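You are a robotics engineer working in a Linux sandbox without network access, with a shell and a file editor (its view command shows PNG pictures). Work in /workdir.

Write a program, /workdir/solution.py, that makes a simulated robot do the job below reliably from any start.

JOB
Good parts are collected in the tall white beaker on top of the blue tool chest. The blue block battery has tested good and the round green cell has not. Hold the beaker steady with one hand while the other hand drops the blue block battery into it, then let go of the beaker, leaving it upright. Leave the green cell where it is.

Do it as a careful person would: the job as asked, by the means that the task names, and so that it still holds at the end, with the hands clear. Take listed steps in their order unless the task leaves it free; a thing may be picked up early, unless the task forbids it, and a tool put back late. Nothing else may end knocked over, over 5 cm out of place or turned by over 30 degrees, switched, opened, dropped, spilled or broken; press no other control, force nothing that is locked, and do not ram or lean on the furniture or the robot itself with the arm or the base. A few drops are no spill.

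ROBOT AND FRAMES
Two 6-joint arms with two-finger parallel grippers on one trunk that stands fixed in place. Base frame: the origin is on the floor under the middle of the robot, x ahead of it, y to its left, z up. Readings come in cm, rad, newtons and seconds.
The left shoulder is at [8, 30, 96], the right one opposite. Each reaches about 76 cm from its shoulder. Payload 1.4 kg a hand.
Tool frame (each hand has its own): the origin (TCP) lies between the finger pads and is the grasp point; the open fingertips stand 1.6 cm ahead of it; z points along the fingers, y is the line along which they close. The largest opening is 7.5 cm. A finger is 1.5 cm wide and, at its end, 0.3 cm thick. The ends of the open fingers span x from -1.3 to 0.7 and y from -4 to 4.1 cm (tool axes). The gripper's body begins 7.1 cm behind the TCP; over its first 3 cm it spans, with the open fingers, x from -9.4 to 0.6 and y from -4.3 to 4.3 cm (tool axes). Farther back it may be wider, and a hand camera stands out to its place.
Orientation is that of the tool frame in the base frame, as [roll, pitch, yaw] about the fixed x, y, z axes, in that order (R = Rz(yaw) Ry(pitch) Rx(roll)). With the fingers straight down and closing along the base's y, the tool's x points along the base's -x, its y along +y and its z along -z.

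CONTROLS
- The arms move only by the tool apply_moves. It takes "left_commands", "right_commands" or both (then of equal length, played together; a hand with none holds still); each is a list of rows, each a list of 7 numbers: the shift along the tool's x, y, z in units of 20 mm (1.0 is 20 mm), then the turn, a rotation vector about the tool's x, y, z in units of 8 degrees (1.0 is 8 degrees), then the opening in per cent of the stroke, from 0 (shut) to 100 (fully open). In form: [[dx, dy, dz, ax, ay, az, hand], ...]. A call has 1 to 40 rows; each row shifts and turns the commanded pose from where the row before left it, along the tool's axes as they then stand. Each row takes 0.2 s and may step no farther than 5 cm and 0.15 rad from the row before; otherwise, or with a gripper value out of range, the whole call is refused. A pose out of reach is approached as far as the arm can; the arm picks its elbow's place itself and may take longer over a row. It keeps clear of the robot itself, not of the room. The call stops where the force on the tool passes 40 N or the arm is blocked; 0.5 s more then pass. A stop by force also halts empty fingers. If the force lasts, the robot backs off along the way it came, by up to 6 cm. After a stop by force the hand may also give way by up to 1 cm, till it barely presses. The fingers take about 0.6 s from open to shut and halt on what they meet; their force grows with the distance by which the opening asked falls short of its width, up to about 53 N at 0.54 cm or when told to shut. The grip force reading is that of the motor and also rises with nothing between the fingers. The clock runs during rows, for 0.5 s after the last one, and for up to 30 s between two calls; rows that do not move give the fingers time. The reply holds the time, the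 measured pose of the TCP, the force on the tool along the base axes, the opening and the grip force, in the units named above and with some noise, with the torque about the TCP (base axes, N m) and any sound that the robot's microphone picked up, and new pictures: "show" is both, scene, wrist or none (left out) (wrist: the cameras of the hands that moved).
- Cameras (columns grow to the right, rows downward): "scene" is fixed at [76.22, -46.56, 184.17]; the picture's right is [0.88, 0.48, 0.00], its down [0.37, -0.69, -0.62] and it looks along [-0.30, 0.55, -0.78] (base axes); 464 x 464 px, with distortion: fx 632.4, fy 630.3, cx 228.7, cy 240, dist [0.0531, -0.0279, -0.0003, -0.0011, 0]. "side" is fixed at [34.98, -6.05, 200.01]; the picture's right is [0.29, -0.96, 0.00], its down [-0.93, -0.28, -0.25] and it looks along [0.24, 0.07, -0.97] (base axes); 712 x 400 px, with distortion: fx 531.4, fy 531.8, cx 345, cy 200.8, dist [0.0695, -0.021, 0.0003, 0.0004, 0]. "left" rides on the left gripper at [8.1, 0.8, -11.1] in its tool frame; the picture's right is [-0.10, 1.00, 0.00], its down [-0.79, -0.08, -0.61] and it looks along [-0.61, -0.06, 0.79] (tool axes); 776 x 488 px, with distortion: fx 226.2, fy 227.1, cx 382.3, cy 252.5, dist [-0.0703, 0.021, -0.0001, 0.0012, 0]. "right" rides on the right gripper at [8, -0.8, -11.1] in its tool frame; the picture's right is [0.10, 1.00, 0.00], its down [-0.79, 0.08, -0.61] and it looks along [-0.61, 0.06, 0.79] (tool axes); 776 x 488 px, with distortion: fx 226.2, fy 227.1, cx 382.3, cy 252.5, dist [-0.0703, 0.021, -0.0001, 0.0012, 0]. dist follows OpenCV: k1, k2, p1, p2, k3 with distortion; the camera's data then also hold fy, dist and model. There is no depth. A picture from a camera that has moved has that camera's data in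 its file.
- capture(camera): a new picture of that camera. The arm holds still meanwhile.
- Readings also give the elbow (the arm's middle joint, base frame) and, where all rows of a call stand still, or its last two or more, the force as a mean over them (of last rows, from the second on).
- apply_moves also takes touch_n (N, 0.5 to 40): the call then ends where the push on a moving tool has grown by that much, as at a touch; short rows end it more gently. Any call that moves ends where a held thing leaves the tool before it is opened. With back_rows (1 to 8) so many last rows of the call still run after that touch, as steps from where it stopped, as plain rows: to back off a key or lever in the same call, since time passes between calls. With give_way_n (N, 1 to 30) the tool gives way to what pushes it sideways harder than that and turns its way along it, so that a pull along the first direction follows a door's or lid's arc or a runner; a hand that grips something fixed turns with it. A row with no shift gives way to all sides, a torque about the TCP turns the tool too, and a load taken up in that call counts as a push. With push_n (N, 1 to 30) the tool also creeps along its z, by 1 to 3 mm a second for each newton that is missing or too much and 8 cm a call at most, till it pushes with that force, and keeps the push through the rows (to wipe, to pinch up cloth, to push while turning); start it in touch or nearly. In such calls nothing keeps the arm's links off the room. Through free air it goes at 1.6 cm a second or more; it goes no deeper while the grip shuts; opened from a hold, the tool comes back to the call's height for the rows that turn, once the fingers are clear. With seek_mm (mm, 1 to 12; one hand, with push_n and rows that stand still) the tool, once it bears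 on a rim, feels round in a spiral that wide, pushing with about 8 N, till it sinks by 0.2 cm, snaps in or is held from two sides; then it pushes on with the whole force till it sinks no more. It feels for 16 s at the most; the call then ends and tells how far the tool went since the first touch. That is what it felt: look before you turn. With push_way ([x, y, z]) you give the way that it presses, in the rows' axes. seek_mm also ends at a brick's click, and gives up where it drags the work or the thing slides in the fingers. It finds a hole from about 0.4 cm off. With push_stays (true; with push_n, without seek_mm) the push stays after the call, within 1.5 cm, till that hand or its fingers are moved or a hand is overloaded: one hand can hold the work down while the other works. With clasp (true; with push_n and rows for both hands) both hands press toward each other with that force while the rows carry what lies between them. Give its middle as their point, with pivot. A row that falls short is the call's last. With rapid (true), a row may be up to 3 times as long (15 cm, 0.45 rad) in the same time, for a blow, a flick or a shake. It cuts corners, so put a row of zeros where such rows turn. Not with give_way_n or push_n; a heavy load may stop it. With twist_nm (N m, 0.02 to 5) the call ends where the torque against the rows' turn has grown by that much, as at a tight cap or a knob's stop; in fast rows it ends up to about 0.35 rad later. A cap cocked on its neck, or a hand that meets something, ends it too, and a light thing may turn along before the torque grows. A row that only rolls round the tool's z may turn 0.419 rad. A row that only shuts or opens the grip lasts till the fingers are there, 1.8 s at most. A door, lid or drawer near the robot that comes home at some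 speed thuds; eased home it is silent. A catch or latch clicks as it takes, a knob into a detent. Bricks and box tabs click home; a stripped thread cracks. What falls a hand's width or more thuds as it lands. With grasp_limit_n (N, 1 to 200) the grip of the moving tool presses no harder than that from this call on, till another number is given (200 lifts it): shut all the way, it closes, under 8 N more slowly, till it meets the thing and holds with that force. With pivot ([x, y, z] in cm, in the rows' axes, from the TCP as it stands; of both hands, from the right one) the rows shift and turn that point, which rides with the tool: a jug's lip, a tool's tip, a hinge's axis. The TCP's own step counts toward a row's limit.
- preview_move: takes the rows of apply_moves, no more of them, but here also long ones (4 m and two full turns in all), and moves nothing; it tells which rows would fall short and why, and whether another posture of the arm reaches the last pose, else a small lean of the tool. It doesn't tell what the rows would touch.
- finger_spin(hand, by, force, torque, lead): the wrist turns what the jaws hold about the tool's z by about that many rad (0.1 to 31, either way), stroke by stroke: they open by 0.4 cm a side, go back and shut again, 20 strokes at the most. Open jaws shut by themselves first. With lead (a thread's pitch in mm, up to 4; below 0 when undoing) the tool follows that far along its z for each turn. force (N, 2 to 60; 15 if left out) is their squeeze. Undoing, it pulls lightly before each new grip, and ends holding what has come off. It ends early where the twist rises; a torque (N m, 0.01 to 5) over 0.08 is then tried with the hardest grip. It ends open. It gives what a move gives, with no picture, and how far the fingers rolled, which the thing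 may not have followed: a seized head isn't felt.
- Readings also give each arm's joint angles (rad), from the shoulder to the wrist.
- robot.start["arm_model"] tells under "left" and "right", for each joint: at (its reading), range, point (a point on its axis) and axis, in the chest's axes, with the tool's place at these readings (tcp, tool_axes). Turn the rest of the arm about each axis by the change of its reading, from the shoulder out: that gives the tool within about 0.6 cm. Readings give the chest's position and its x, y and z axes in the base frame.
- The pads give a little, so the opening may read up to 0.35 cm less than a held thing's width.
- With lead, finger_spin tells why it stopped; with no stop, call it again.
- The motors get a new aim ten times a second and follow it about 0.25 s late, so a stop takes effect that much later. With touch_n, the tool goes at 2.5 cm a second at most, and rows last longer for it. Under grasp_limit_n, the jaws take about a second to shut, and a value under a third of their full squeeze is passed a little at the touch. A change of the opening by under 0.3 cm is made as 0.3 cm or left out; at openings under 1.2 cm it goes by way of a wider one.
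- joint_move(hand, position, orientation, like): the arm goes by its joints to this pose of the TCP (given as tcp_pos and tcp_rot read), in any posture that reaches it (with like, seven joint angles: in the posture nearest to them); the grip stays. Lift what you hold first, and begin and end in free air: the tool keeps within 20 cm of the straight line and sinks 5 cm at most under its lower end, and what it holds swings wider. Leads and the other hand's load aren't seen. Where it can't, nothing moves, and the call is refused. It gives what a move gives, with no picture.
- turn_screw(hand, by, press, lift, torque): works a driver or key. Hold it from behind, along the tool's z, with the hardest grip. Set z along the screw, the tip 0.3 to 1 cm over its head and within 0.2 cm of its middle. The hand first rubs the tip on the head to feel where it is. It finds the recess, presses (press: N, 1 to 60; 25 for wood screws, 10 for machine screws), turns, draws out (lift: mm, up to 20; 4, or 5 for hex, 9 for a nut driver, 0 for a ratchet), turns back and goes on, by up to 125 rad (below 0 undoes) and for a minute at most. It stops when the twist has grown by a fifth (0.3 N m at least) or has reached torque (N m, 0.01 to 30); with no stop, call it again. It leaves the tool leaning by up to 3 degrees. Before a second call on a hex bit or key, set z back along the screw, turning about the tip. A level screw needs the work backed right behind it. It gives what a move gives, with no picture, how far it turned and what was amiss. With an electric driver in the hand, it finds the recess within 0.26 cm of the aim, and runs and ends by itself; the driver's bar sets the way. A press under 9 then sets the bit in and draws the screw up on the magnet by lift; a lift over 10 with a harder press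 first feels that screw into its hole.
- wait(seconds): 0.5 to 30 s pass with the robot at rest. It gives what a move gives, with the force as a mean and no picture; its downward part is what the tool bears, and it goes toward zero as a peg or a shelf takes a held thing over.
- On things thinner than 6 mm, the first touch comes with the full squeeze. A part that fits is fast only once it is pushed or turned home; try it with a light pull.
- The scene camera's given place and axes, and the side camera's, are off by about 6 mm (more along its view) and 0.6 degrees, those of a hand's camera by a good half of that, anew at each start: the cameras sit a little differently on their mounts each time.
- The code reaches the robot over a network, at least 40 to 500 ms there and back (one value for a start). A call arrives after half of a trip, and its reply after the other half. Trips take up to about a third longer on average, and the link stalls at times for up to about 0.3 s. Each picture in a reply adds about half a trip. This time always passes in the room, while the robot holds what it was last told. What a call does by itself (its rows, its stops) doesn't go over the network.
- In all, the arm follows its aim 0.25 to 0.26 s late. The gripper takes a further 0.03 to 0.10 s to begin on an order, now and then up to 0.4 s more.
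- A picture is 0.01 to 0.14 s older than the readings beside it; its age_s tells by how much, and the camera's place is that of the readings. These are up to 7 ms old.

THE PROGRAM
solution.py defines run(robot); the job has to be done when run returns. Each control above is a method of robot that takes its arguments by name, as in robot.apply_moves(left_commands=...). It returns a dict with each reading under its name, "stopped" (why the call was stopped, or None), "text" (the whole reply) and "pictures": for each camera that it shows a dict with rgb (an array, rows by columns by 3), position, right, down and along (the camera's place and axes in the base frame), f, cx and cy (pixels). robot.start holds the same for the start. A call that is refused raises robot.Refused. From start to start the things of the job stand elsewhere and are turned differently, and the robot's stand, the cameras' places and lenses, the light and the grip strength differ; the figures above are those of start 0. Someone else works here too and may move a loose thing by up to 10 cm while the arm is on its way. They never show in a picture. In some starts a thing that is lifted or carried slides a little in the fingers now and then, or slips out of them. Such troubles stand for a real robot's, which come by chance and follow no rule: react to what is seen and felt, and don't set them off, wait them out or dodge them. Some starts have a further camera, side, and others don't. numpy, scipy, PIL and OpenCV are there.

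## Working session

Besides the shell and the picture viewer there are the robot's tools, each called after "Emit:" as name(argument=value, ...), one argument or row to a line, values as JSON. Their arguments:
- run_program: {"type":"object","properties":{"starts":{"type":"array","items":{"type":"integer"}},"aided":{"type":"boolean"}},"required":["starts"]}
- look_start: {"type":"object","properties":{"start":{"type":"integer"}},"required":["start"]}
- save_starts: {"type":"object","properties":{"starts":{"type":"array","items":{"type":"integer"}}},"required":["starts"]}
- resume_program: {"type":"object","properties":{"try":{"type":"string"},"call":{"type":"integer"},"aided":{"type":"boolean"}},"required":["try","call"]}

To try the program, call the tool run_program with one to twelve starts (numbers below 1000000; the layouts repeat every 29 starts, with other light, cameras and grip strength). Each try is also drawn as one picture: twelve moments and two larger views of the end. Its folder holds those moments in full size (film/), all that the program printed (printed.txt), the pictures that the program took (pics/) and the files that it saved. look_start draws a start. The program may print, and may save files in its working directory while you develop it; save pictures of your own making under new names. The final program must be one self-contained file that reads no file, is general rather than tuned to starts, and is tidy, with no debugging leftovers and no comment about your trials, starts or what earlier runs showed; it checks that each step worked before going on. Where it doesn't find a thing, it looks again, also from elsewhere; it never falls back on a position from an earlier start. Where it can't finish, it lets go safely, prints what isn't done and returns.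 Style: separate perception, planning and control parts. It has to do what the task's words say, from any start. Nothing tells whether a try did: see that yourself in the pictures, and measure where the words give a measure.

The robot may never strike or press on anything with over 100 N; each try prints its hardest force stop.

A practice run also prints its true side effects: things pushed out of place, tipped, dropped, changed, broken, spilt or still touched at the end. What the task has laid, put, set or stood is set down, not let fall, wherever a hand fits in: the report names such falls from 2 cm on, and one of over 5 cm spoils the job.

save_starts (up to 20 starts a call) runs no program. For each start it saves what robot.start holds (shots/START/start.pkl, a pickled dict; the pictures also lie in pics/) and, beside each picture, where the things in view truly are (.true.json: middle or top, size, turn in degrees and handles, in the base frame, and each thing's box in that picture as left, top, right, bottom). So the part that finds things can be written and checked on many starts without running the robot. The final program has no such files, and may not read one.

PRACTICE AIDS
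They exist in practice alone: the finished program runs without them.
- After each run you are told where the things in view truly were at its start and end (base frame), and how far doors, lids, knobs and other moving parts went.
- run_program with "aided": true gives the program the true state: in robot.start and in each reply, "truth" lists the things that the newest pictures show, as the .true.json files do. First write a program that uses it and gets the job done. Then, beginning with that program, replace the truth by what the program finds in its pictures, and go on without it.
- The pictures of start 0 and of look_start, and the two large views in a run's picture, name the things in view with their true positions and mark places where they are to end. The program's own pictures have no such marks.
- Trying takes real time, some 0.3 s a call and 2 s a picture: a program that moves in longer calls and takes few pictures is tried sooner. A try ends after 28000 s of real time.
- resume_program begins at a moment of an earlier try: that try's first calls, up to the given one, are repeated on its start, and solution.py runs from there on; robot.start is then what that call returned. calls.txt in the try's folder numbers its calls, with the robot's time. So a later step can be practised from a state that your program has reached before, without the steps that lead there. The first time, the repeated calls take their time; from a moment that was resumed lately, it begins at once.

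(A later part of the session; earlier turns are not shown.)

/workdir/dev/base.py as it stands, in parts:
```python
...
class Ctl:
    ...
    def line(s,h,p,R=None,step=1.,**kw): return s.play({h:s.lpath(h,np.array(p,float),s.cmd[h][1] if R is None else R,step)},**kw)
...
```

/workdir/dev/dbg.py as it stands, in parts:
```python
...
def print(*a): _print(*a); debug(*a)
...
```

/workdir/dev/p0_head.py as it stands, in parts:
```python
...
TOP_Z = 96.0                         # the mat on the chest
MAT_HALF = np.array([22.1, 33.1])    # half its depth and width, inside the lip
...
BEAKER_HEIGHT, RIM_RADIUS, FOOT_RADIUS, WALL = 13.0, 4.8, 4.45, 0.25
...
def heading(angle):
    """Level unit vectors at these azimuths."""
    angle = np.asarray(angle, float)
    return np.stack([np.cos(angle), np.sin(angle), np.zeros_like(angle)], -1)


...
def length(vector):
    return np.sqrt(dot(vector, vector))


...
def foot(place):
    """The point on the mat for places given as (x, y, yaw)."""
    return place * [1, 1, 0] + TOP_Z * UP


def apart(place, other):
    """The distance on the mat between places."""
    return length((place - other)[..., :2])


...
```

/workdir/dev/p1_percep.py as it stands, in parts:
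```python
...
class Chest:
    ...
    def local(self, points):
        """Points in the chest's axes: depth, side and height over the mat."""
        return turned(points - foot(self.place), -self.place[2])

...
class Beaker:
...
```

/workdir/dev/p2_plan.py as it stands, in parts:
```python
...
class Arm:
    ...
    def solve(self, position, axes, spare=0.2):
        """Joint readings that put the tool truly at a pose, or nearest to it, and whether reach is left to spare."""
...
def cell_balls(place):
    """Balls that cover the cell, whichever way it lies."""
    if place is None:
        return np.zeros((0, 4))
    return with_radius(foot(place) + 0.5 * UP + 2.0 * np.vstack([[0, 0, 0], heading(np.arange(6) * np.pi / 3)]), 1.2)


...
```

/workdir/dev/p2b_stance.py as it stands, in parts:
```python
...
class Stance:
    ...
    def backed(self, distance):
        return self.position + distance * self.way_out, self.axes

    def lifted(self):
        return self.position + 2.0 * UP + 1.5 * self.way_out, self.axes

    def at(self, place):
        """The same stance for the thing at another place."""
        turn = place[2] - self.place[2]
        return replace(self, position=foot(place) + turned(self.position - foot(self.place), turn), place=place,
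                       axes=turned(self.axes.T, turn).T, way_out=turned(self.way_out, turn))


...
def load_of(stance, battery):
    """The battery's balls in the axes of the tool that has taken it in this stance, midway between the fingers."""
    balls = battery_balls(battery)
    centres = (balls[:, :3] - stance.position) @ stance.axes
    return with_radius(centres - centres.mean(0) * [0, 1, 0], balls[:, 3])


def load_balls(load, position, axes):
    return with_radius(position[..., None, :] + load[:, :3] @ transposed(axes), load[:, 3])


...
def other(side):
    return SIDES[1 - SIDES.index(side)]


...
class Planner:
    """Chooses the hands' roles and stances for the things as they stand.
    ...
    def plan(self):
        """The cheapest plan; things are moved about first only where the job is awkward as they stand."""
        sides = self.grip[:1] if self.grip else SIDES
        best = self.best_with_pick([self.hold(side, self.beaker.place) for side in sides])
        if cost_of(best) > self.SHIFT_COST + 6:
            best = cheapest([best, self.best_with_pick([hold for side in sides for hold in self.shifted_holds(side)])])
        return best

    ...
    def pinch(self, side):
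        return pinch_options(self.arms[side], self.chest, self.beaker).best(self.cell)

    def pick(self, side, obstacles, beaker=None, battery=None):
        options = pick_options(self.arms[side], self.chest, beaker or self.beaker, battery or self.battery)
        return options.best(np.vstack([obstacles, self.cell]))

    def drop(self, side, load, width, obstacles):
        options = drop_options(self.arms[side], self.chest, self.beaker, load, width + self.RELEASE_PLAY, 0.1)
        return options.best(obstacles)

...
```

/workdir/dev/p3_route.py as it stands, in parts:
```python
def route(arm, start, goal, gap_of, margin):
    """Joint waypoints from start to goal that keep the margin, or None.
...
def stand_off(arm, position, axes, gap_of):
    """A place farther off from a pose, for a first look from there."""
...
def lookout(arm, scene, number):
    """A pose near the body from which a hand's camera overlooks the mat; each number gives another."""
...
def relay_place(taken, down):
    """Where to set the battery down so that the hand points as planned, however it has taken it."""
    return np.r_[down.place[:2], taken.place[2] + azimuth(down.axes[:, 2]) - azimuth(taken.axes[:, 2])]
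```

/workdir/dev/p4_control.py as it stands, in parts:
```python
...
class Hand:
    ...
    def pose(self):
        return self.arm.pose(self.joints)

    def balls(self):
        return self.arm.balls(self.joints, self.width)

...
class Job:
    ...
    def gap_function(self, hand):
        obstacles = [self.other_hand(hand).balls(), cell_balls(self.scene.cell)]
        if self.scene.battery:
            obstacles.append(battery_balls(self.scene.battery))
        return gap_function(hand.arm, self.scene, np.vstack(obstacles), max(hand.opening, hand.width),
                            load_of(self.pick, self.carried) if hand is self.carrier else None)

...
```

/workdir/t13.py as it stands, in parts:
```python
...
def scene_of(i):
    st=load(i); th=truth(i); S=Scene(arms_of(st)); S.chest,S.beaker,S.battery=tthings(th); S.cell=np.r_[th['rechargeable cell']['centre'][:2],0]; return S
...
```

View /workdir/v/m.png

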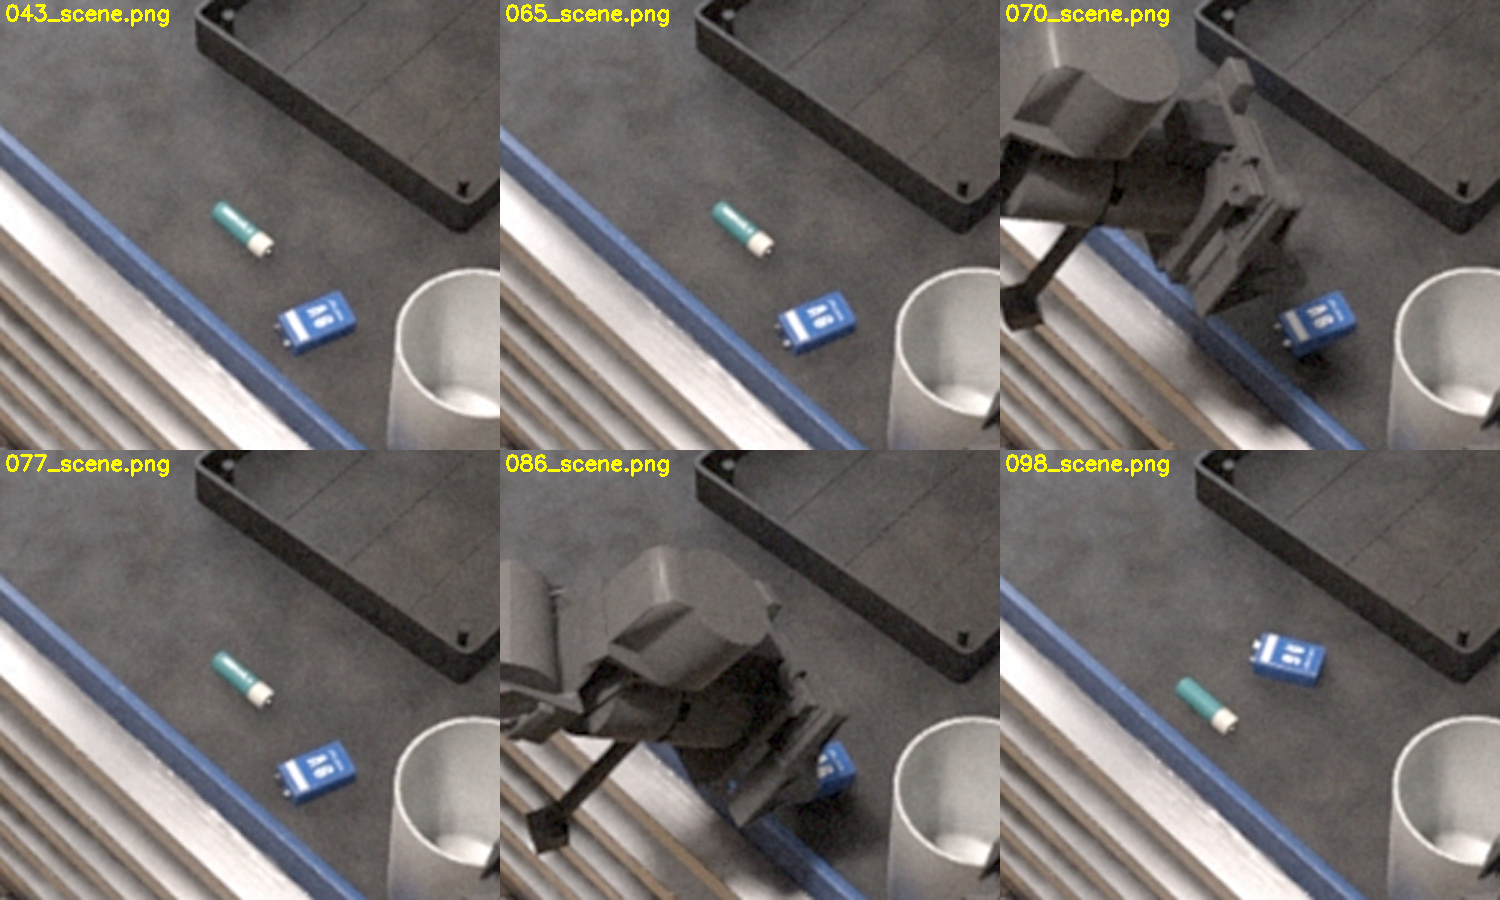

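View /workdir/v/m2.png

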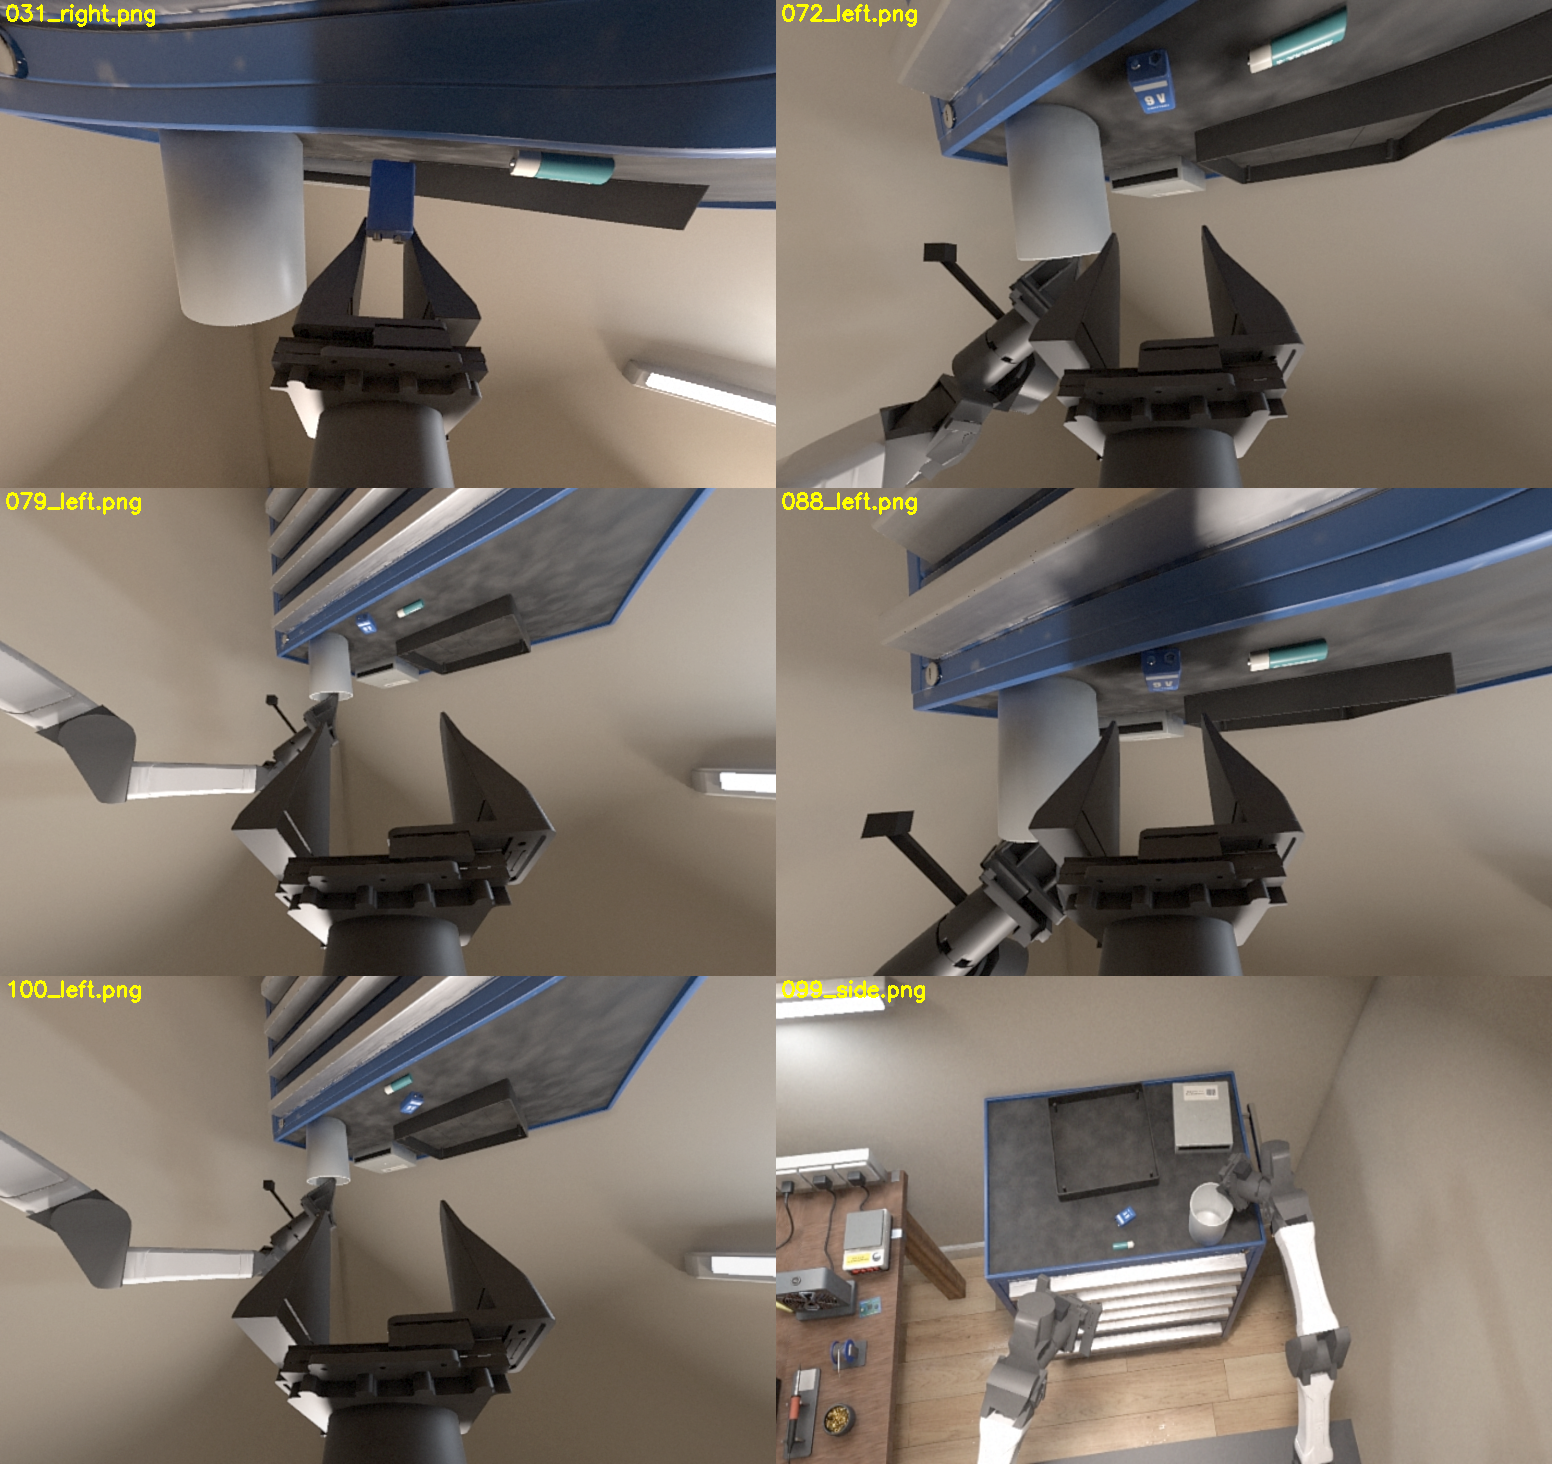

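View /workdir/v/m3.png

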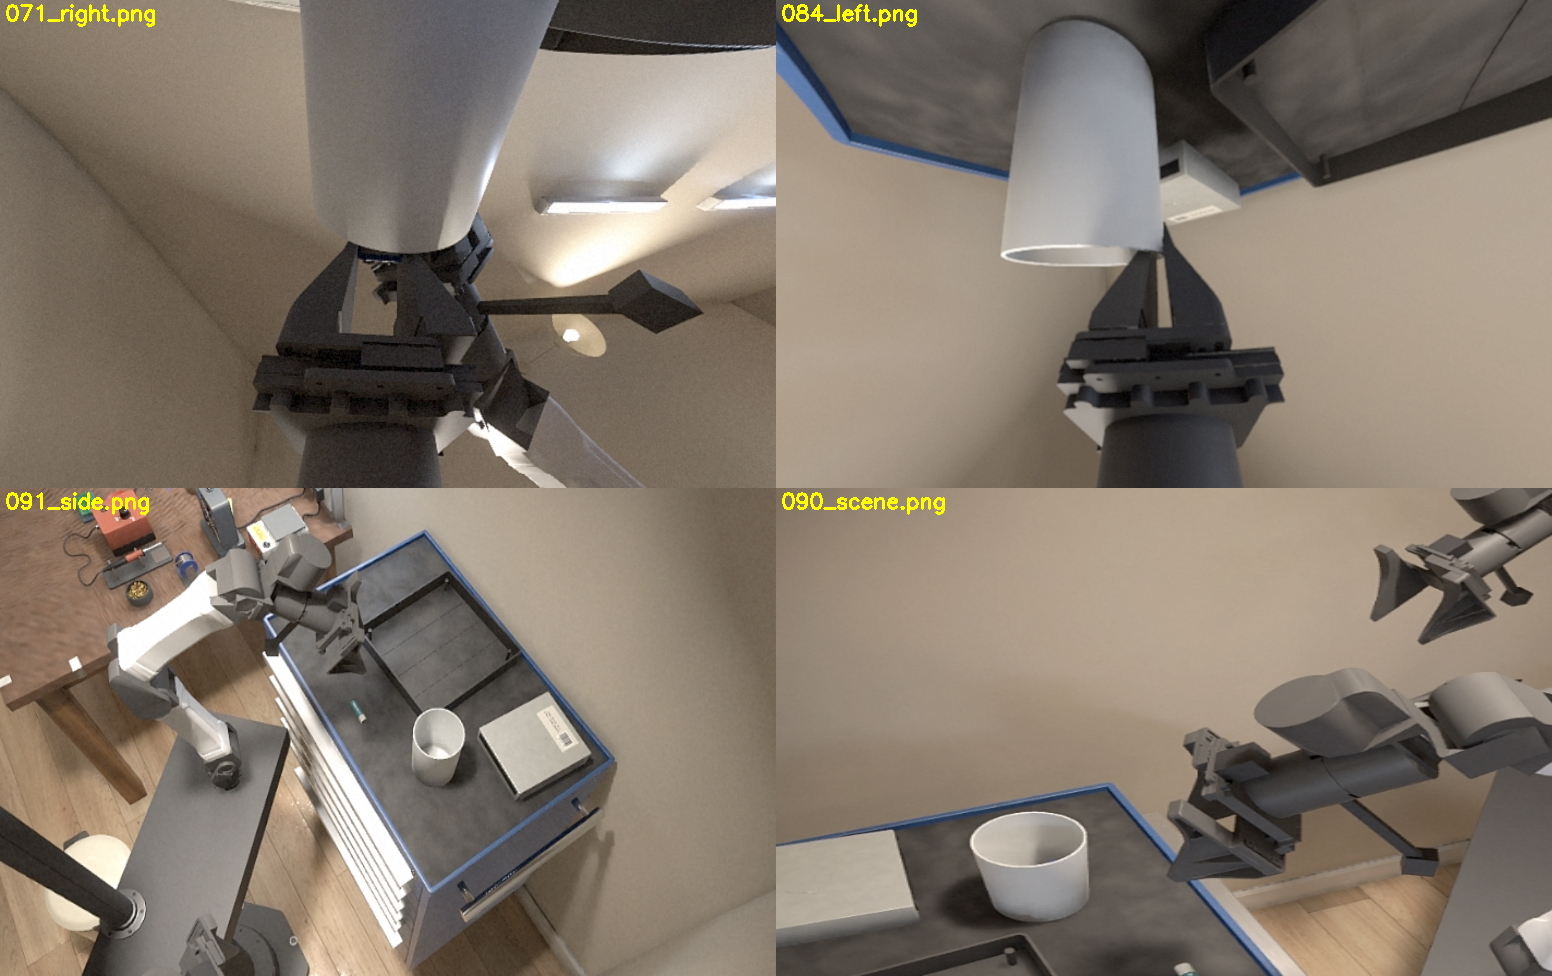

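```bash
cd /workdir; cat dev/p3_route.py; cat t13.py; cat t19.py
```

```text
def route(arm, start, goal, gap_of, margin):
    """Joint waypoints from start to goal that keep the margin, or None.

    gap_of(joints) gives the gap to everything around; close to either end less than the margin will do.
    """
    ends = np.array([start, goal])
    end_gaps, end_points = gap_of(ends), arm.balls(ends, 0.0)[:, ::6, :3]

    def is_free(joints):
        points = arm.balls(joints, 0.0)[:, None, ::6, :3]
        travel = length(points - end_points).mean(-1)
        return gap_of(joints) >= np.minimum(margin, (end_gaps - 0.3 + 0.15 * travel).min(1))

    def leg_is_free(a, b):
        return is_free(np.linspace(a, b, 3 + int(length((b - a) * levers) / 1.2))).all()

    levers = np.array([50, 40, 35, 25, 18, 12])
    if leg_is_free(start, goal):
        return [goal]
    random = np.random.default_rng(0)
    for spread in (6, 12, 20):
        samples = (start + random.uniform(-0.1, 1.1, (500, 1)).clip(0, 1) * (goal - start)
                   + random.normal(0, spread, (500, 6)) * [1, 1.5, 1.5, 1, 0.5, 0.3] / levers)
        samples = samples[arm.solve(*arm.pose(samples))[1] & (samples[:, 2] > arm.CRANK)]
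        nodes = np.vstack([ends, samples[is_free(samples)][:150]])
        legs = length((nodes[:, None] - nodes) * levers) + 3
        checked = set()
        for _ in range(400):
            before = shortest_path(legs, directed=False, indices=1, return_predecessors=True)[1]
            if before[0] < 0:
                break
            way = [0]
            while way[-1] != 1:
                way.append(before[way[-1]])
            for a, b in zip(way, way[1:]):
                if (a, b) not in checked and not leg_is_free(nodes[a], nodes[b]):
                    legs[a, b] = legs[b, a] = np.inf
                    break
                checked.add((a, b))
            else:
                return list(nodes[way[1:]])
    return None


def gap_function(arm, scene, obstacles, opening, load):
    """A function that gives, for joint readings, the gap from the arm and its load to everything around.

    A load also has to stay over the mat, where it can be taken up again if it slips.
    """
    def gap_of(joints):
        balls = arm.balls(joints, opening)
        gaps = [room_gap(balls, scene.chest)]
        if load is not None:
            held = load_balls(load + [0, 0, 0, 0.3], *arm.pose(joints))
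            inside = (MAT_HALF - np.abs(scene.chest.local(held[..., :3].mean(-2))[..., :2])).min(-1)
            gaps += [furniture_gap(held, scene.chest) + 1.5, inside + 1]
            balls = np.concatenate([balls, held], -2)
        gaps.append(ball_gap(balls, obstacles))
        if scene.beaker:
            gaps.append(beaker_gap(balls, scene.beaker))
        else:
            above = box_distance(scene.chest.local(balls[..., :3]), (*-MAT_HALF, 0), (*MAT_HALF, BEAKER_HEIGHT))
            gaps.append((above - balls[..., 3]).min(-1))
        return np.min(gaps, axis=0)
    return gap_of


def stand_off(arm, position, axes, gap_of):
    """A place farther off from a pose, for a first look from there."""
    back, up = grid([0, 3, 6], [0, 2, 4, 6]).T
    shifts = up[:, None] * UP - back[:, None] * heading(azimuth(axes[:, 2]))
    joints, ok = arm.solve(position + shifts, np.broadcast_to(axes, (len(shifts), 3, 3)))
    merit = np.minimum(gap_of(joints), 3.5) - 0.25 * np.abs(length(shifts) - 6) + 0.15 * up
    return position + shifts[np.argmax(np.where(ok, merit, -99))]


def lookout(arm, scene, number):
    """A pose near the body from which a hand's camera overlooks the mat; each number gives another."""
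    swing, height, tilt = ((0.25, 24, 52), (-0.15, 28, 50), (0.55, 21, 55))[number % 3]
    target = scene.beaker.place if scene.beaker else scene.chest.place
    bearing = arm.bearing_to(target)
    radius = np.clip(apart(target, arm.base) - 14, 28, 33)
    return (arm.base + radius * heading(bearing + arm.mirror * swing) + height * UP,
            tool_axes(bearing + 0.5 * arm.mirror * swing, tilt * DEG))


def blind_rise(arm, joints, swing):
    """Waypoints that draw a hand in toward its shoulder and raise it, for when the chest's place is unknown."""
    position, axes = arm.pose(joints)
    bearing = -arm.mirror * joints[0]
    drawn_in = arm.base + 20 * heading(bearing) + (position[2] - arm.base[2]) * UP
    raised = arm.base + 26 * heading(swing) + 24 * UP
    return [arm.solve(drawn_in, axes)[0], arm.solve(raised, tool_axes(swing, 52 * DEG))[0]]


def has_moved(before, now):
    """Whether a thing stands so differently from before that the plan has to be made anew."""
    return apart(now.place, before.place) > 1.3 or isinstance(now, Battery) and now.size != before.size


def relay_place(taken, down):
    """Where to set the battery down so that the hand points as planned, however it has taken it."""
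    return np.r_[down.place[:2], taken.place[2] + azimuth(down.axes[:, 2]) - azimuth(taken.axes[:, 2])]


from lib import *
def marg(st,arm):
    b=min(arm.solve(*st.backed(d))[0][2] for d in (0,))-arm.CRANK; return 51.63*(1-np.cos(b/2))
def desc(st,arm): return 'm%.1f t%2.0f s%3.0f c%.1f'%(marg(st,arm),np.arccos(-st.axes[2,2])/DEG,((azimuth(st.axes[:,2])-arm.bearing_to(st.place)+np.pi)%(2*np.pi)-np.pi)/DEG,st.cost)
def scene_of(i):
    st=load(i); th=truth(i); S=Scene(arms_of(st)); S.chest,S.beaker,S.battery=tthings(th); S.cell=np.r_[th['rechargeable cell']['centre'][:2],0]; return S
def show(i,S):
    t=time.time(); P=Planner(S); p=P.plan(); t=time.time()-t
    if not p: print(i,'NO PLAN',round(t,1),flush=True); return
    o=''; A=S.arms[p.holder]; D=S.arms[other(p.holder)]
    if p.relay: pk=P.pick(p.holder,P.cell); o=f'RELAY pick {desc(pk,A)} down {rel(S.chest,p.relay.place)} {desc(p.relay,A)}'; P.battery=replace(P.battery,place=p.relay.place)
    if apart(p.held_at,p.pinch.place)>0: o+=f' SHIFT {p.held_at-p.pinch.place}'; P.beaker=Beaker(p.held_at)
    hb=A.balls(A.solve(*p.pinch.at(p.held_at).backed(0))[0],0.5); pk=P.pick(D.side,hb); w=pk and (2.55 if abs(pk.axes[:,1]@heading(P.battery.place[2]))>.7 else 1.7); dr=pk and P.drop(D.side,load_of(pk,P.battery),w,hb)
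    x=''
    if dr:
        ld=load_of(pk,P.battery); held=load_balls(ld,dr.position,dr.axes); x='h %.1f in %.1f gap %.1f'%(dr.position[2]-RIM_Z,RIM_RADIUS-WALL-(apart(held[:,:3],P.beaker.place)+held[:,3]).max(),ball_gap(D.balls(D.solve(*dr.backed(0))[0],dr.opening),hb))
    print(i,p.holder,'%.1f'%p.cost,'| pinch',desc(p.pinch,A),'| pick',pk and desc(pk,D),w,'| drop',dr and desc(dr,D),x,o,'(%.1fs)'%t,flush=True)
if __name__=='__main__':
    for i in eval(sys.argv[1]): show(i,scene_of(i))
# planner under moved things: every layout, beaker or battery moved at random by up to 10 cm
from t13 import *
rng=np.random.default_rng(int(sys.argv[2]))
for i in eval(sys.argv[1]):
    for what in ('beaker','battery'):
        S=scene_of(i)
        for _ in range(200):
            th=getattr(S,what); d=rng.uniform(4,10); p=th.place+d*heading(rng.uniform(0,2*np.pi)); l=S.chest.local(foot(p))
            r=FOOT_RADIUS if what=='beaker' else 1.6; o=S.battery if what=='beaker' else S.beaker
            if (np.abs(l[:2])<MAT_HALF-r-.5).all() and l[0]<STORED_FROM-r+2 and apart(p,o.place)>6.5 and apart(p,S.cell)>r+3: break
        setattr(S,what,replace(th,place=p)); print(what[:3],p[:2].round(0),'sep %.1f'%apart(S.beaker.place,S.battery.place),end=' '); show(i,S)
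```

```bash
cd /workdir; cat dev/p2b_stance.py; sed -n '/^def ball_gap/,$p' dev/p2_plan.py
```

```text
@dataclass
class Stance:
    """A pose of one hand at a thing that stands at place, with the way out of it and what it costs."""
    position: np.ndarray
    axes: np.ndarray
    way_out: np.ndarray
    opening: float
    cost: float
    place: np.ndarray

    def backed(self, distance):
        return self.position + distance * self.way_out, self.axes

    def lifted(self):
        return self.position + 2.0 * UP + 1.5 * self.way_out, self.axes

    def at(self, place):
        """The same stance for the thing at another place."""
        turn = place[2] - self.place[2]
        return replace(self, position=foot(place) + turned(self.position - foot(self.place), turn), place=place,
                       axes=turned(self.axes.T, turn).T, way_out=turned(self.way_out, turn))


class Options:
    """Stances from the cheapest on, each with the balls that the hand and its load take up in it."""

    def __init__(self, place, position, axes, way_out, opening, cost, balls):
        order = np.argsort(cost)[:np.isfinite(cost).sum()]
        opening = np.broadcast_to(opening, cost.shape)
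        self.stances = [Stance(position[i], axes[i], way_out[i], opening[i], cost[i], place) for i in order]
        self.cost, self.balls = cost[order], balls[order]

    def best(self, obstacles, ceiling=np.inf):
        """The cheapest stance that keeps clear of these balls and costs less than the ceiling, or None."""
        best = None
        for first in range(0, len(self.stances), 100):
            if self.cost[first] >= ceiling:
                break
            gap = ball_gap(self.balls[first:first + 100], obstacles)
            cost = np.where(gap > 0.6, self.cost[first:first + 100] + 6 * shortfall(gap, 2.4), np.inf)
            if cost.min() < ceiling:
                best, ceiling = replace(self.stances[first + cost.argmin()], cost=cost.min()), cost.min()
        return best


def within_reach(arm, position, axes, way_out, distances, spare=0.2):
    """Which poses are in reach, and nearly so all along their way out, and the joint readings along it for those."""
    points = position[:, None] + np.array(distances)[:, None] * way_out[:, None]
    joints, ok = arm.solve(points, axes[:, None], spare - 0.2 * np.array(distances))
    keep = np.flatnonzero(ok.all(1))
    return keep, joints[keep]


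def posture_cost(arm, joints):
    """Prefers a bent elbow, a wrist that is not swung far, and postures unlike those that have failed."""
    return (5 * shortfall(joints[..., 2] - arm.CRANK - arm.LEAST_BEND, 0.3) + 0.3 * (joints[..., 4] - np.pi / 2) ** 2
            + sum(3 * shortfall(length(joints - failed), 0.8) for failed in arm.shunned))


def flattened(balls):
    return balls.reshape(len(balls), balls.shape[1] * balls.shape[2], 4)


def pinch_options(arm, chest, beaker):
    """Ways to pinch the beaker's wall on the arm's own side, with the fingers lying along the rim.

    The beaker is wider than the hand opens. The flat fingers span a chord of the curved wall, whose sag adds to
    the width that they have to take in.
    """
    swing, tilt = grid(np.arange(-60, 61, 10) * DEG, np.arange(45, 85, 3) * DEG).T
    bearing = arm.bearing_to(beaker.place) + swing
    axes = tool_axes(bearing, tilt)
    depth = np.minimum(2.0, 4.6 / np.tan(tilt) + 0.1)
    ahead = np.minimum(depth / np.tan(tilt), 1.4 * np.cos(tilt))
    chord = np.minimum(depth * np.tan(tilt), 5.0) + ahead
    sag = RIM_RADIUS - WALL - np.sqrt((RIM_RADIUS - WALL) ** 2 - (chord / 2) ** 2)
    tip = (foot(beaker.place) + (BEAKER_HEIGHT - depth)[:, None] * UP
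           + (chord / 2 - ahead - 0.25)[:, None] * heading(bearing)
           + (arm.mirror * (RIM_RADIUS - 0.05 - (WALL + sag) / 2))[:, None] * axes[..., 1])
    position = tip - axes @ FINGERTIP
    way_out = np.cos(0.55) * UP - np.sin(0.55) * heading(bearing)
    opening = WALL + sag + 1.9
    keep, joints = within_reach(arm, position, axes, way_out, (0, 2, 4))
    balls = arm.balls(joints, opening[keep, None])
    room = room_gap(balls, chest).min(1)
    cost = (np.where(room > 1, 3 * shortfall(room, 3), np.inf) + posture_cost(arm, joints[:, 0])
            + (np.maximum(tilt[keep] - 55 * DEG, 0) / (14 * DEG)) ** 2
            + (np.maximum(tilt[keep] - 75 * DEG, 0) / (3 * DEG)) ** 2)
    cost[((swing[keep, None] == swing[keep]) & (cost[:, None] > cost)).any(1)] = np.inf
    return Options(beaker.place, position[keep], axes[keep], way_out[keep], opening[keep], cost, balls[:, 0])


def pick_cost(arm, chest, beaker, position, axes, way_out, opening):
    """For poses at the battery: which are in reach, their cost by how tight they are, and their balls."""
    keep, joints = within_reach(arm, position, axes, way_out, (0, 2.5, 5))
    balls = arm.balls(joints, opening[keep, None])
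    under = furniture_gap(balls[..., NOT_FINGERS, :], chest).min(1)
    around = beaker_gap(balls, beaker).min(1)
    room = room_gap(balls, chest).min(1) + 0.4          # the balls are this much thicker than a fingertip
    cost = np.where((under > 0.6) & (around > 0.6) & (room > 0),
                    3 * shortfall(under, 3) + 5 * shortfall(around, 2.5) + 6 * shortfall(room, 0.6), np.inf)
    return keep, cost + posture_cost(arm, joints[:, 0]), flattened(balls[:, ::2])


def pick_options(arm, chest, beaker, battery):
    """Ways to take the battery by two opposite faces: skewed to them, tilted, and short of its middle."""
    quarter, skew, tilt, play, short = grid(range(4), np.arange(-24, 25, 8) * DEG, np.arange(25, 86, 5) * DEG,
                                            [3.0, 1.8], np.arange(0.2, max(battery.size[:2]) / 2, 0.7)).T
    bearing = battery.place[2] + quarter * np.pi / 2 + skew
    axes = tool_axes(bearing, tilt)
    width, depth = np.where(quarter % 2, *battery.size[:2]), np.where(quarter % 2, *battery.size[1::-1])
    height = np.maximum(battery.size[2] - 1.3, 0.4 - (axes @ FINGERTIP)[:, 2])
    position = foot(battery.place) + height[:, None] * UP - short[:, None] * heading(bearing)
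    way_out = 0.3 * UP - axes[..., 2]
    way_out /= length(way_out)[:, None]
    opening = np.minimum(width * np.cos(skew) + depth * np.abs(np.sin(skew)) + play, STROKE)
    keep, cost, balls = pick_cost(arm, chest, beaker, position, axes, way_out, opening)
    cost += ((skew / (13 * DEG)) ** 2 + 0.4 * (3 - play) + 0.35 * (width - 1.7) ** 2 + (short - 0.2)
             + 3 * shortfall(tilt, 60 * DEG) + (np.maximum(tilt - 70 * DEG, 0) / (12 * DEG)) ** 2)[keep]
    cost[(short > depth / 2 + 0.1)[keep]] = np.inf
    return Options(battery.place, position[keep], axes[keep], way_out[keep], opening[keep], cost, balls)


def load_of(stance, battery):
    """The battery's balls in the axes of the tool that has taken it in this stance, midway between the fingers."""
    balls = battery_balls(battery)
    centres = (balls[:, :3] - stance.position) @ stance.axes
    return with_radius(centres - centres.mean(0) * [0, 1, 0], balls[:, 3])


def load_balls(load, position, axes):
    return with_radius(position[..., None, :] + load[:, :3] @ transposed(axes), load[:, 3])


def room_in_mouth(held, beaker):
    """How far inside the beaker's wall each set of balls lies, seen from above."""
    return RIM_RADIUS - WALL - (apart(held[..., :3], beaker.place) + held[..., 3]).max(-1)


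def drop_options(arm, chest, beaker, load, opening, spare):
    """Ways to bring a held battery into the beaker's mouth, as low as the fingers allow."""
    swing, tilt, short, aside, rise = grid(np.arange(-45, 46, 15) * DEG, np.arange(45, 110, 9) * DEG,
                                           [0, 0.7, 1.4, 2.0], arm.mirror * np.array([-0.6, 0, 0.6, 1.2]),
                                           [-0.5, 0.5, 1.5, 2.5]).T
    bearing = arm.bearing_to(beaker.place) + swing
    axes = tool_axes(bearing, tilt)
    middle = foot(beaker.place) - short[:, None] * heading(bearing) + aside[:, None] * axes[..., 1]
    position = middle - (axes @ load[:, :3].mean(0)) * [1, 1, 0] + (BEAKER_HEIGHT + rise)[:, None] * UP
    way_out = np.cos(0.2) * UP - np.sin(0.2) * heading(bearing)
    keep, joints = within_reach(arm, position, axes, way_out, (0, 4), spare)
    balls = arm.balls(joints[:, 0], opening)
    held = load_balls(load, position[keep], axes[keep])
    inside = room_in_mouth(held, beaker)
    around = np.minimum(beaker_gap(balls, beaker), room_gap(balls, chest))
    above = (held[..., 2] - held[..., 3]).min(1) - RIM_Z
    cost = np.where((inside > 0.6) & (around > 0.8), 7 * shortfall(inside, 2.2) + 3 * shortfall(around, 1.8), np.inf)
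    cost += 0.25 * (above + 3) + 0.5 * posture_cost(arm, joints[:, 0])
    swept = np.concatenate([balls, held, held - [0, 0, 3, 0]], 1)
    return Options(beaker.place, position[keep], axes[keep], way_out[keep], opening, cost, swept)


@dataclass
class Plan:
    """Who holds the beaker and how, and what that hand has to move first, if anything."""
    holder: str
    pinch: Stance               # how it takes the beaker
    held_at: np.ndarray         # where the beaker stands for the drop
    balls: np.ndarray           # what the holding arm then takes up
    cost: float
    relay: Stance = None        # how it first sets the battery down for the other hand


def other(side):
    return SIDES[1 - SIDES.index(side)]


def cost_of(choice):
    return choice.cost if choice else np.inf


def cheapest(choices):
    return min(choices, key=cost_of, default=None)


class Planner:
    """Chooses the hands' roles and stances for the things as they stand.

    grip is the side and the stance of a hand that is to keep the hold that it has on the beaker.
    """
    RELAY_COST, SHIFT_COST = 4.0, 8.0
    RELEASE_PLAY = 1.1          # how far the fingers open beyond the battery to drop it

    def __init__(self, scene, grip=None):
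        self.arms, self.chest, self.beaker, self.battery = scene.arms, scene.chest, scene.beaker, scene.battery
        self.cell, self.grip = cell_balls(scene.cell), grip

    def plan(self):
        """The cheapest plan; things are moved about first only where the job is awkward as they stand."""
        sides = self.grip[:1] if self.grip else SIDES
        best = self.best_with_pick([self.hold(side, self.beaker.place) for side in sides])
        if cost_of(best) > self.SHIFT_COST + 6:
            best = cheapest([best, self.best_with_pick([hold for side in sides for hold in self.shifted_holds(side)])])
        return best

    def best_with_pick(self, holds):
        """The cheapest of these holds once the cost of getting the battery into the other hand is added."""
        holds, best = sorted(filter(None, holds), key=cost_of), None
        for hold in holds:
            pick = hold.cost < cost_of(best) and self.pick(other(hold.holder), hold.balls, Beaker(hold.held_at))
            best = cheapest([best, pick and replace(hold, cost=hold.cost + pick.cost)])
        for hold in () if self.grip else holds[:4]:
            if hold.cost + self.RELAY_COST + 1 < cost_of(best):
                best = cheapest([best, self.with_relay(hold)])
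        return best or None

    def pinch(self, side):
        return pinch_options(self.arms[side], self.chest, self.beaker).best(self.cell)

    def pick(self, side, obstacles, beaker=None, battery=None):
        options = pick_options(self.arms[side], self.chest, beaker or self.beaker, battery or self.battery)
        return options.best(np.vstack([obstacles, self.cell]))

    def drop(self, side, load, width, obstacles):
        options = drop_options(self.arms[side], self.chest, self.beaker, load, width + self.RELEASE_PLAY, 0.1)
        return options.best(obstacles)

    def pinches(self, side, place):
        """Ways to pinch the beaker where it stands and hold it at a place, each with the arm's balls there."""
        arm = self.arms[side]
        if self.grip:
            joints, ok = arm.solve(*self.grip[1].at(place).backed(0), spare=0)
            balls = arm.balls(joints, WALL)
            pairs = [(self.grip[1], balls)] if ok and room_gap(balls, self.chest) > 0.5 else []
        else:
            options = pinch_options(arm, self.chest, Beaker(place))
            pairs = [(pinch.at(self.beaker.place), balls) for pinch, balls in zip(options.stances, options.balls)]
            pairs = [(pinch, balls) for pinch, balls in pairs if arm.solve(*pinch.backed(0))[1]]
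        return [(pinch, balls) for pinch, balls in pairs if ball_gap(balls, battery_balls(self.battery)) > 1]

    def hold(self, side, place, tries=8):
        """The best way for one hand to hold the beaker at a place and leave room for the other's drop."""
        usable = self.pinches(side, place)
        if not usable:
            return None
        usual = Stance(foot(np.zeros(3)) + 3.2 * UP, tool_axes(np.pi / 2, 60 * DEG), UP, 0, 0, np.zeros(3))
        drops = drop_options(self.arms[other(side)], self.chest, Beaker(place), load_of(usual, Battery(np.zeros(3))),
                             STANDING[0] + self.RELEASE_PLAY, 0.7 if self.grip else 1.1)
        best = None
        for pinch, balls in usable[:tries]:
            drop = drops.best(balls, cost_of(best) - pinch.cost)
            if drop:
                best = Plan(side, pinch, place, balls, pinch.cost + drop.cost)
        return best

    def shifted_holds(self, side):
        """Holds for which this hand first moves the beaker a little: toward the other hand, or out of its way."""
        around, start = np.vstack([battery_balls(self.battery), self.cell]), self.beaker.place
        toward = self.arms[other(side)].bearing_to(start) + np.pi
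        deepest = max(STORED_FROM - FOOT_RADIUS, self.chest.local(foot(start))[0] + 0.3)
        for distance, turn in grid([2.5, 4.2, 6.0, 8.0, 11.0], np.arange(0, 360, 30) * DEG):
            place = start + distance * heading(toward + turn)
            local = self.chest.local(foot(place))[:2]
            gaps = ball_gap(with_radius(foot(np.linspace(start, place, 6))[:, None] + UP, FOOT_RADIUS), around)
            if ((np.abs(local) < MAT_HALF - FOOT_RADIUS - 0.7).all() and local[0] < deepest
                    and gaps.min() >= min(gaps[0], 1) and gaps[-1] > 1):
                hold = self.hold(side, place, 3)
                if hold:
                    yield replace(hold, cost=hold.cost + self.SHIFT_COST + 0.5 * distance + 3 * (distance > 5))

    def with_relay(self, hold):
        """A hold before which that hand sets the battery down where the other hand can take it."""
        dropper, pick = self.arms[other(hold.holder)], self.pick(hold.holder, self.cell)
        if not pick:
            return None

        def promise(down):
            off_square = (down.place[2] - dropper.bearing_to(down.place) + np.pi / 4) % (np.pi / 2) - np.pi / 4
            return (down.cost + 3 * off_square ** 2 + (max(apart(down.place, dropper.base) - 58, 0) / 7) ** 2
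                    + 4 * shortfall(apart(down.place, hold.held_at), 16))

        best, tried = None, []
        for down in sorted(self.set_downs(hold.holder, pick), key=promise):
            if len(tried) < 12 and all(apart(down.place, place) > 3 for place in tried):
                tried.append(down.place)
                moved = replace(self.battery, place=down.place)
                again = self.pick(dropper.side, hold.balls, Beaker(hold.held_at), moved)
                cost = hold.cost + self.RELAY_COST + pick.cost + down.cost + cost_of(again)
                if cost < cost_of(best):
                    best = replace(hold, cost=cost, relay=down)
        return best

    def set_downs(self, side, pick):
        """Ways for a hand that took the battery in this stance to set it down on the open front of the mat."""
        arm, places = self.arms[side], self.chest.places(1.5, 3.0)
        places = places[(self.chest.local(foot(places))[:, 0] < STORED_FROM - 3.5)
                        & (ball_gap(with_radius(foot(places)[:, None] + UP, 3.5), self.cell) > 0)
                        & (apart(places, self.beaker.place) > RIM_RADIUS + 3.5)]
        stances = [pick.at(np.r_[place[:2], arm.bearing_to(place) + swing + pick.place[2] - azimuth(pick.axes[:, 2])])
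                   for place in places for swing in np.arange(-45, 46, 15) * DEG]
        parts = (np.array([getattr(stance, name) for stance in stances])
                 for name in ("position", "axes", "way_out", "opening"))
        keep, cost, balls = pick_cost(arm, self.chest, self.beaker, *parts)
        return [replace(stances[i], cost=value + 0.03 * apart(stances[i].place, pick.place))
                for i, value, gap in zip(keep, cost, ball_gap(balls, self.cell)) if np.isfinite(value) and gap > 1]


def ball_gap(balls, others):
    """The smallest gap between each set of balls and one other set."""
    if not len(others):
        return np.full(balls.shape[:-2], np.inf)
    a, b = balls[..., :3] - others[0, :3], others[:, :3] - others[0, :3]
    squares = dot(a, a)[..., None] + dot(b, b) - 2 * a @ b.T
    return ((np.sqrt(np.maximum(squares, 0)) - others[:, 3]).min(-1) - balls[..., 3]).min(-1)


def box_distance(points, low, high):
    outside = np.maximum(np.subtract(low, points), points - high)
    return length(np.maximum(outside, 0)) + np.minimum(outside.max(-1), 0)


def beaker_gap(balls, beaker):
    """The smallest gap between each set of balls and the beaker's wall."""
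    height = balls[..., 2] - TOP_Z
    radius = np.interp(height, [0, BEAKER_HEIGHT], [FOOT_RADIUS, RIM_RADIUS]) - WALL / 2
    distance = np.hypot(length(balls[..., :2] - beaker.place[:2]) - radius, np.maximum(height - BEAKER_HEIGHT, 0))
    return (distance - WALL / 2 - balls[..., 3]).min(-1)


def furniture_gap(balls, chest):
    """The smallest gap between each set of balls and the chest with its lip and handles."""
    local = chest.local(balls[..., :3])
    depth, width = MAT_HALF + LIP_WIDTH
    body = box_distance(local, (-depth, -width, -TOP_Z), (depth, width, 0))
    handles = box_distance(local, (-depth - 4, -width - 7, -TOP_Z), (depth, width, -3.5))
    off_lip = np.abs((np.abs(local[..., :2]) - MAT_HALF).max(-1) - LIP_WIDTH / 2) - LIP_WIDTH / 2
    lip = np.hypot(np.maximum(off_lip, 0), np.maximum(local[..., 2] - LIP_HEIGHT, 0))
    return (np.minimum(np.minimum(body, handles), lip) - balls[..., 3]).min(-1)


def room_gap(balls, chest):
    """Like furniture_gap, but also for the walls and for what is stored on the back of the top."""
    local = chest.local(balls[..., NOT_FINGERS, :3])
    stored = box_distance(local, (STORED_FROM, -MAT_HALF[1], 0), (*MAT_HALF, 4))
    walls = np.minimum(MAT_HALF[0] + 3 - local[..., 0], local[..., 1] + MAT_HALF[1] + 32)
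    return np.minimum(furniture_gap(balls, chest), (np.minimum(stored, walls) - balls[..., NOT_FINGERS, 3]).min(-1))


def shortfall(gap, wanted):
    """A cost that rises as a gap shrinks below the wanted one."""
    return np.maximum(1 - gap / wanted, 0) ** 2
```

```bash
cd /workdir; cat > t22.py <<'E'
# carry routes: where does the battery pass?
from t13 import *
import matplotlib; 
def travel(arm,q,position,axes,gap_of):
    goal=arm.solve(position,axes)[0]
    for m in (4.0,2.5,1.5,0.8):
        w=route(arm,q,goal,gap_of,m)
        if w: return w,m
    return None,None
def gapf(S,arm,otherballs,opening,load):
    return gap_function(arm,S,np.vstack([otherballs,cell_balls(S.cell)]),opening,load)
def trace(arm,qs,ld):
    path=np.vstack([np.linspace(a,b,30) for a,b in zip(qs,qs[1:])]); return load_balls(ld,*arm.pose(path))[...,:3].mean(-2)
def sim(i):
    S=scene_of(i); P=Planner(S); p=P.plan(); A=S.arms[p.holder]; D=S.arms[other(p.holder)]; out=[]; t0=time.time()
    b0=S.battery.place
    if p.relay:
        ob=D.balls(D.solve(*lookout(D,S,0))[0],7.5); pk=P.pick(p.holder,ob); ld=load_of(pk,S.battery); down=pk.at(relay_place(pk,p.relay))
        q=A.solve(*pk.lifted())[0]; w,m=travel(A,q,*down.lifted(),gapf(S,A,ob,2.6,ld)); out.append((trace(A,[q]+w,ld),m))
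        S.battery=replace(S.battery,place=down.place)
    S.beaker=Beaker(p.held_at); P=Planner(S)
    hb=A.balls(A.solve(*p.pinch.at(p.held_at).backed(0))[0],0.5); pk=P.pick(D.side,hb); w=(2.55 if abs(pk.axes[:,1]@heading(S.battery.place[2]))>.7 else 1.7); ld=load_of(pk,S.battery); dr=P.drop(D.side,ld,w,hb)
    g=gapf(S,D,hb,w,ld); q=D.solve(*pk.lifted())[0]; pos,ax=dr.backed(4.0)
    w1,m1=travel(D,q,stand_off(D,pos,ax,g),ax,g); w2,m2=travel(D,w1[-1],pos,ax,g)
    out.append((trace(D,[q]+w1+w2,ld),(m1,m2,len(w1))))
    return i,S,b0,out,time.time()-t0
if __name__=='__main__':
    from multiprocessing import Pool
    R=Pool(4).map(sim,eval(sys.argv[1])); ims=[]; k=6
    for i,S,b0,out,t in R:
        im=np.full((300,420,3),255,np.uint8); px=lambda p:(int(210-k*S.chest.local(foot(p))[1]),int(130-k*S.chest.local(foot(p))[0]))
        cv2.rectangle(im,(int(210-k*MAT_HALF[1]),int(130-k*MAT_HALF[0])),(int(210+k*MAT_HALF[1]),int(130+k*MAT_HALF[0])),(200,0,0),1)
        cv2.circle(im,px(S.beaker.place),int(k*RIM_RADIUS),(0,0,0),1); cv2.circle(im,px(S.cell),int(k*1.2),(0,160,0),-1); cv2.circle(im,px(b0),k,(255,0,0),-1)
        o=''
        for tr,m in out:
            for a,b in zip(tr,tr[1:]): h=np.clip((a[2]-TOP_Z)/25,0,1); cv2.line(im,px(a),px(b),(0,int(200*(1-h)),int(255*h)),2)
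            ins=(MAT_HALF-np.abs(S.chest.local(tr)[:,:2])).min(-1); hi=tr[:,2]>TOP_Z+8
            o+=f' | m{m} cell {apart(tr,S.cell).min():.1f} inside {ins.min():.1f} high-inside {ins[hi].min() if hi.any() else 99:.1f} top {tr[:,2].max()-TOP_Z:.0f} len {length(np.diff(tr,axis=0)).sum():.0f}'
        print(i,o,'%.1fs'%t); cv2.putText(im,str(i),(5,20),0,0.7,(0,0,0),2); ims.append(im)
    while len(ims)%5: ims.append(ims[0]*0)
    cv2.imwrite('v/m.png',np.vstack([np.hstack(ims[j:j+5]) for j in range(0,len(ims),5)]))
E
sed -i 's/^import matplotlib; $//' t22.py; nproc; time python3 t22.py "range(29)"
```

```text
2
0  | m(4.0, 4.0, 2) cell 13.3 inside 3.1 high-inside 3.1 top 22 len 29 1.0s
1  | m(4.0, 4.0, 2) cell 14.1 inside 2.3 high-inside 2.3 top 22 len 27 1.4s
2  | m(4.0, 4.0, 2) cell 12.9 inside 3.8 high-inside 3.8 top 22 len 28 1.0s
3  | m(4.0, 4.0, 2) cell 23.0 inside 0.6 high-inside 0.6 top 19 len 29 1.8s
4  | m(4.0, 4.0, 2) cell 16.4 inside 2.3 high-inside 2.3 top 20 len 32 1.7s
5  | m4.0 cell 15.5 inside 1.2 high-inside 1.9 top 30 len 68 | m(4.0, 4.0, 2) cell 16.7 inside 2.0 high-inside 2.6 top 23 len 32 3.6s
6  | m(4.0, 4.0, 2) cell 23.5 inside 0.8 high-inside 1.5 top 20 len 35 1.6s
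7  | m(4.0, 4.0, 2) cell 21.2 inside 5.0 high-inside 5.0 top 22 len 29 1.2s
8  | m(4.0, 4.0, 2) cell 20.6 inside 3.3 high-inside 3.3 top 24 len 36 1.1s
9  | m4.0 cell 7.3 inside 0.8 high-inside 1.7 top 20 len 56 | m(4.0, 4.0, 2) cell 9.6 inside 1.8 high-inside 2.6 top 24 len 32 3.9s
10  | m4.0 cell 17.4 inside 2.3 high-inside 4.0 top 9 len 10 | m(4.0, 4.0, 2) cell 6.6 inside 2.1 high-inside 3.7 top 23 len 31 2.7s
11  | m(4.0, 4.0, 2) cell 13.3 inside 0.7 high-inside 2.2 top 23 len 32 1.8s
12  | m(4.0, 4.0, 2) cell 18.4 inside 3.6 high-inside 3.6 top 20 len 31 1.6s
13  | m(4.0, 4.0, 2) cell 16.4 inside 4.9 high-inside 4.9 top 22 len 32 1.0s
14  | m(4.0, 4.0, 2) cell 22.5 inside 0.6 high-inside 1.9 top 23 len 28 1.1s
15  | m(4.0, 4.0, 2) cell 22.6 inside 1.6 high-inside 1.9 top 23 len 29 0.5s
16  | m4.0 cell 10.5 inside 2.5 high-inside 5.0 top 18 len 40 | m(1.5, 4.0, 3) cell 11.1 inside 0.9 high-inside 0.9 top 28 len 40 9.7s
17  | m(4.0, 4.0, 2) cell 22.2 inside 2.8 high-inside 2.9 top 22 len 29 1.4s
18  | m(4.0, 4.0, 2) cell 17.3 inside 3.6 high-inside 3.6 top 22 len 32 1.3s
19  | m(4.0, 4.0, 2) cell 15.6 inside 3.1 high-inside 3.1 top 22 len 30 1.0s
20  | m(4.0, 4.0, 2) cell 21.0 inside 1.6 high-inside 2.8 top 20 len 28 1.6s
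21  | m(4.0, 4.0, 2) cell 14.9 inside 3.9 high-inside 5.0 top 22 len 27 2.0s
22  | m(4.0, 4.0, 2) cell 21.2 inside 5.3 high-inside 5.3 top 22 len 31 0.8s
23  | m(4.0, 4.0, 2) cell 16.7 inside 1.4 high-inside 2.3 top 22 len 30 2.3s
24  | m(4.0, 4.0, 1) cell 18.4 inside 1.5 high-inside 3.6 top 22 len 32 0.6s
25  | m(4.0, 4.0, 2) cell 19.9 inside 3.5 high-inside 3.5 top 21 len 31 2.0s
26  | m4.0 cell 12.4 inside 2.2 high-inside 2.9 top 29 len 59 | m(4.0, 4.0, 2) cell 11.7 inside 2.2 high-inside 3.5 top 23 len 27 2.3s
27  | m(4.0, 4.0, 2) cell 19.6 inside 2.3 high-inside 2.9 top 25 len 35 0.4s
28  | m(4.0, 4.0, 2) cell 29.2 inside 2.1 high-inside 3.4 top 25 len 31 0.4s
real	0m44.964s
user	1m17.203s
sys	0m3.457s
```

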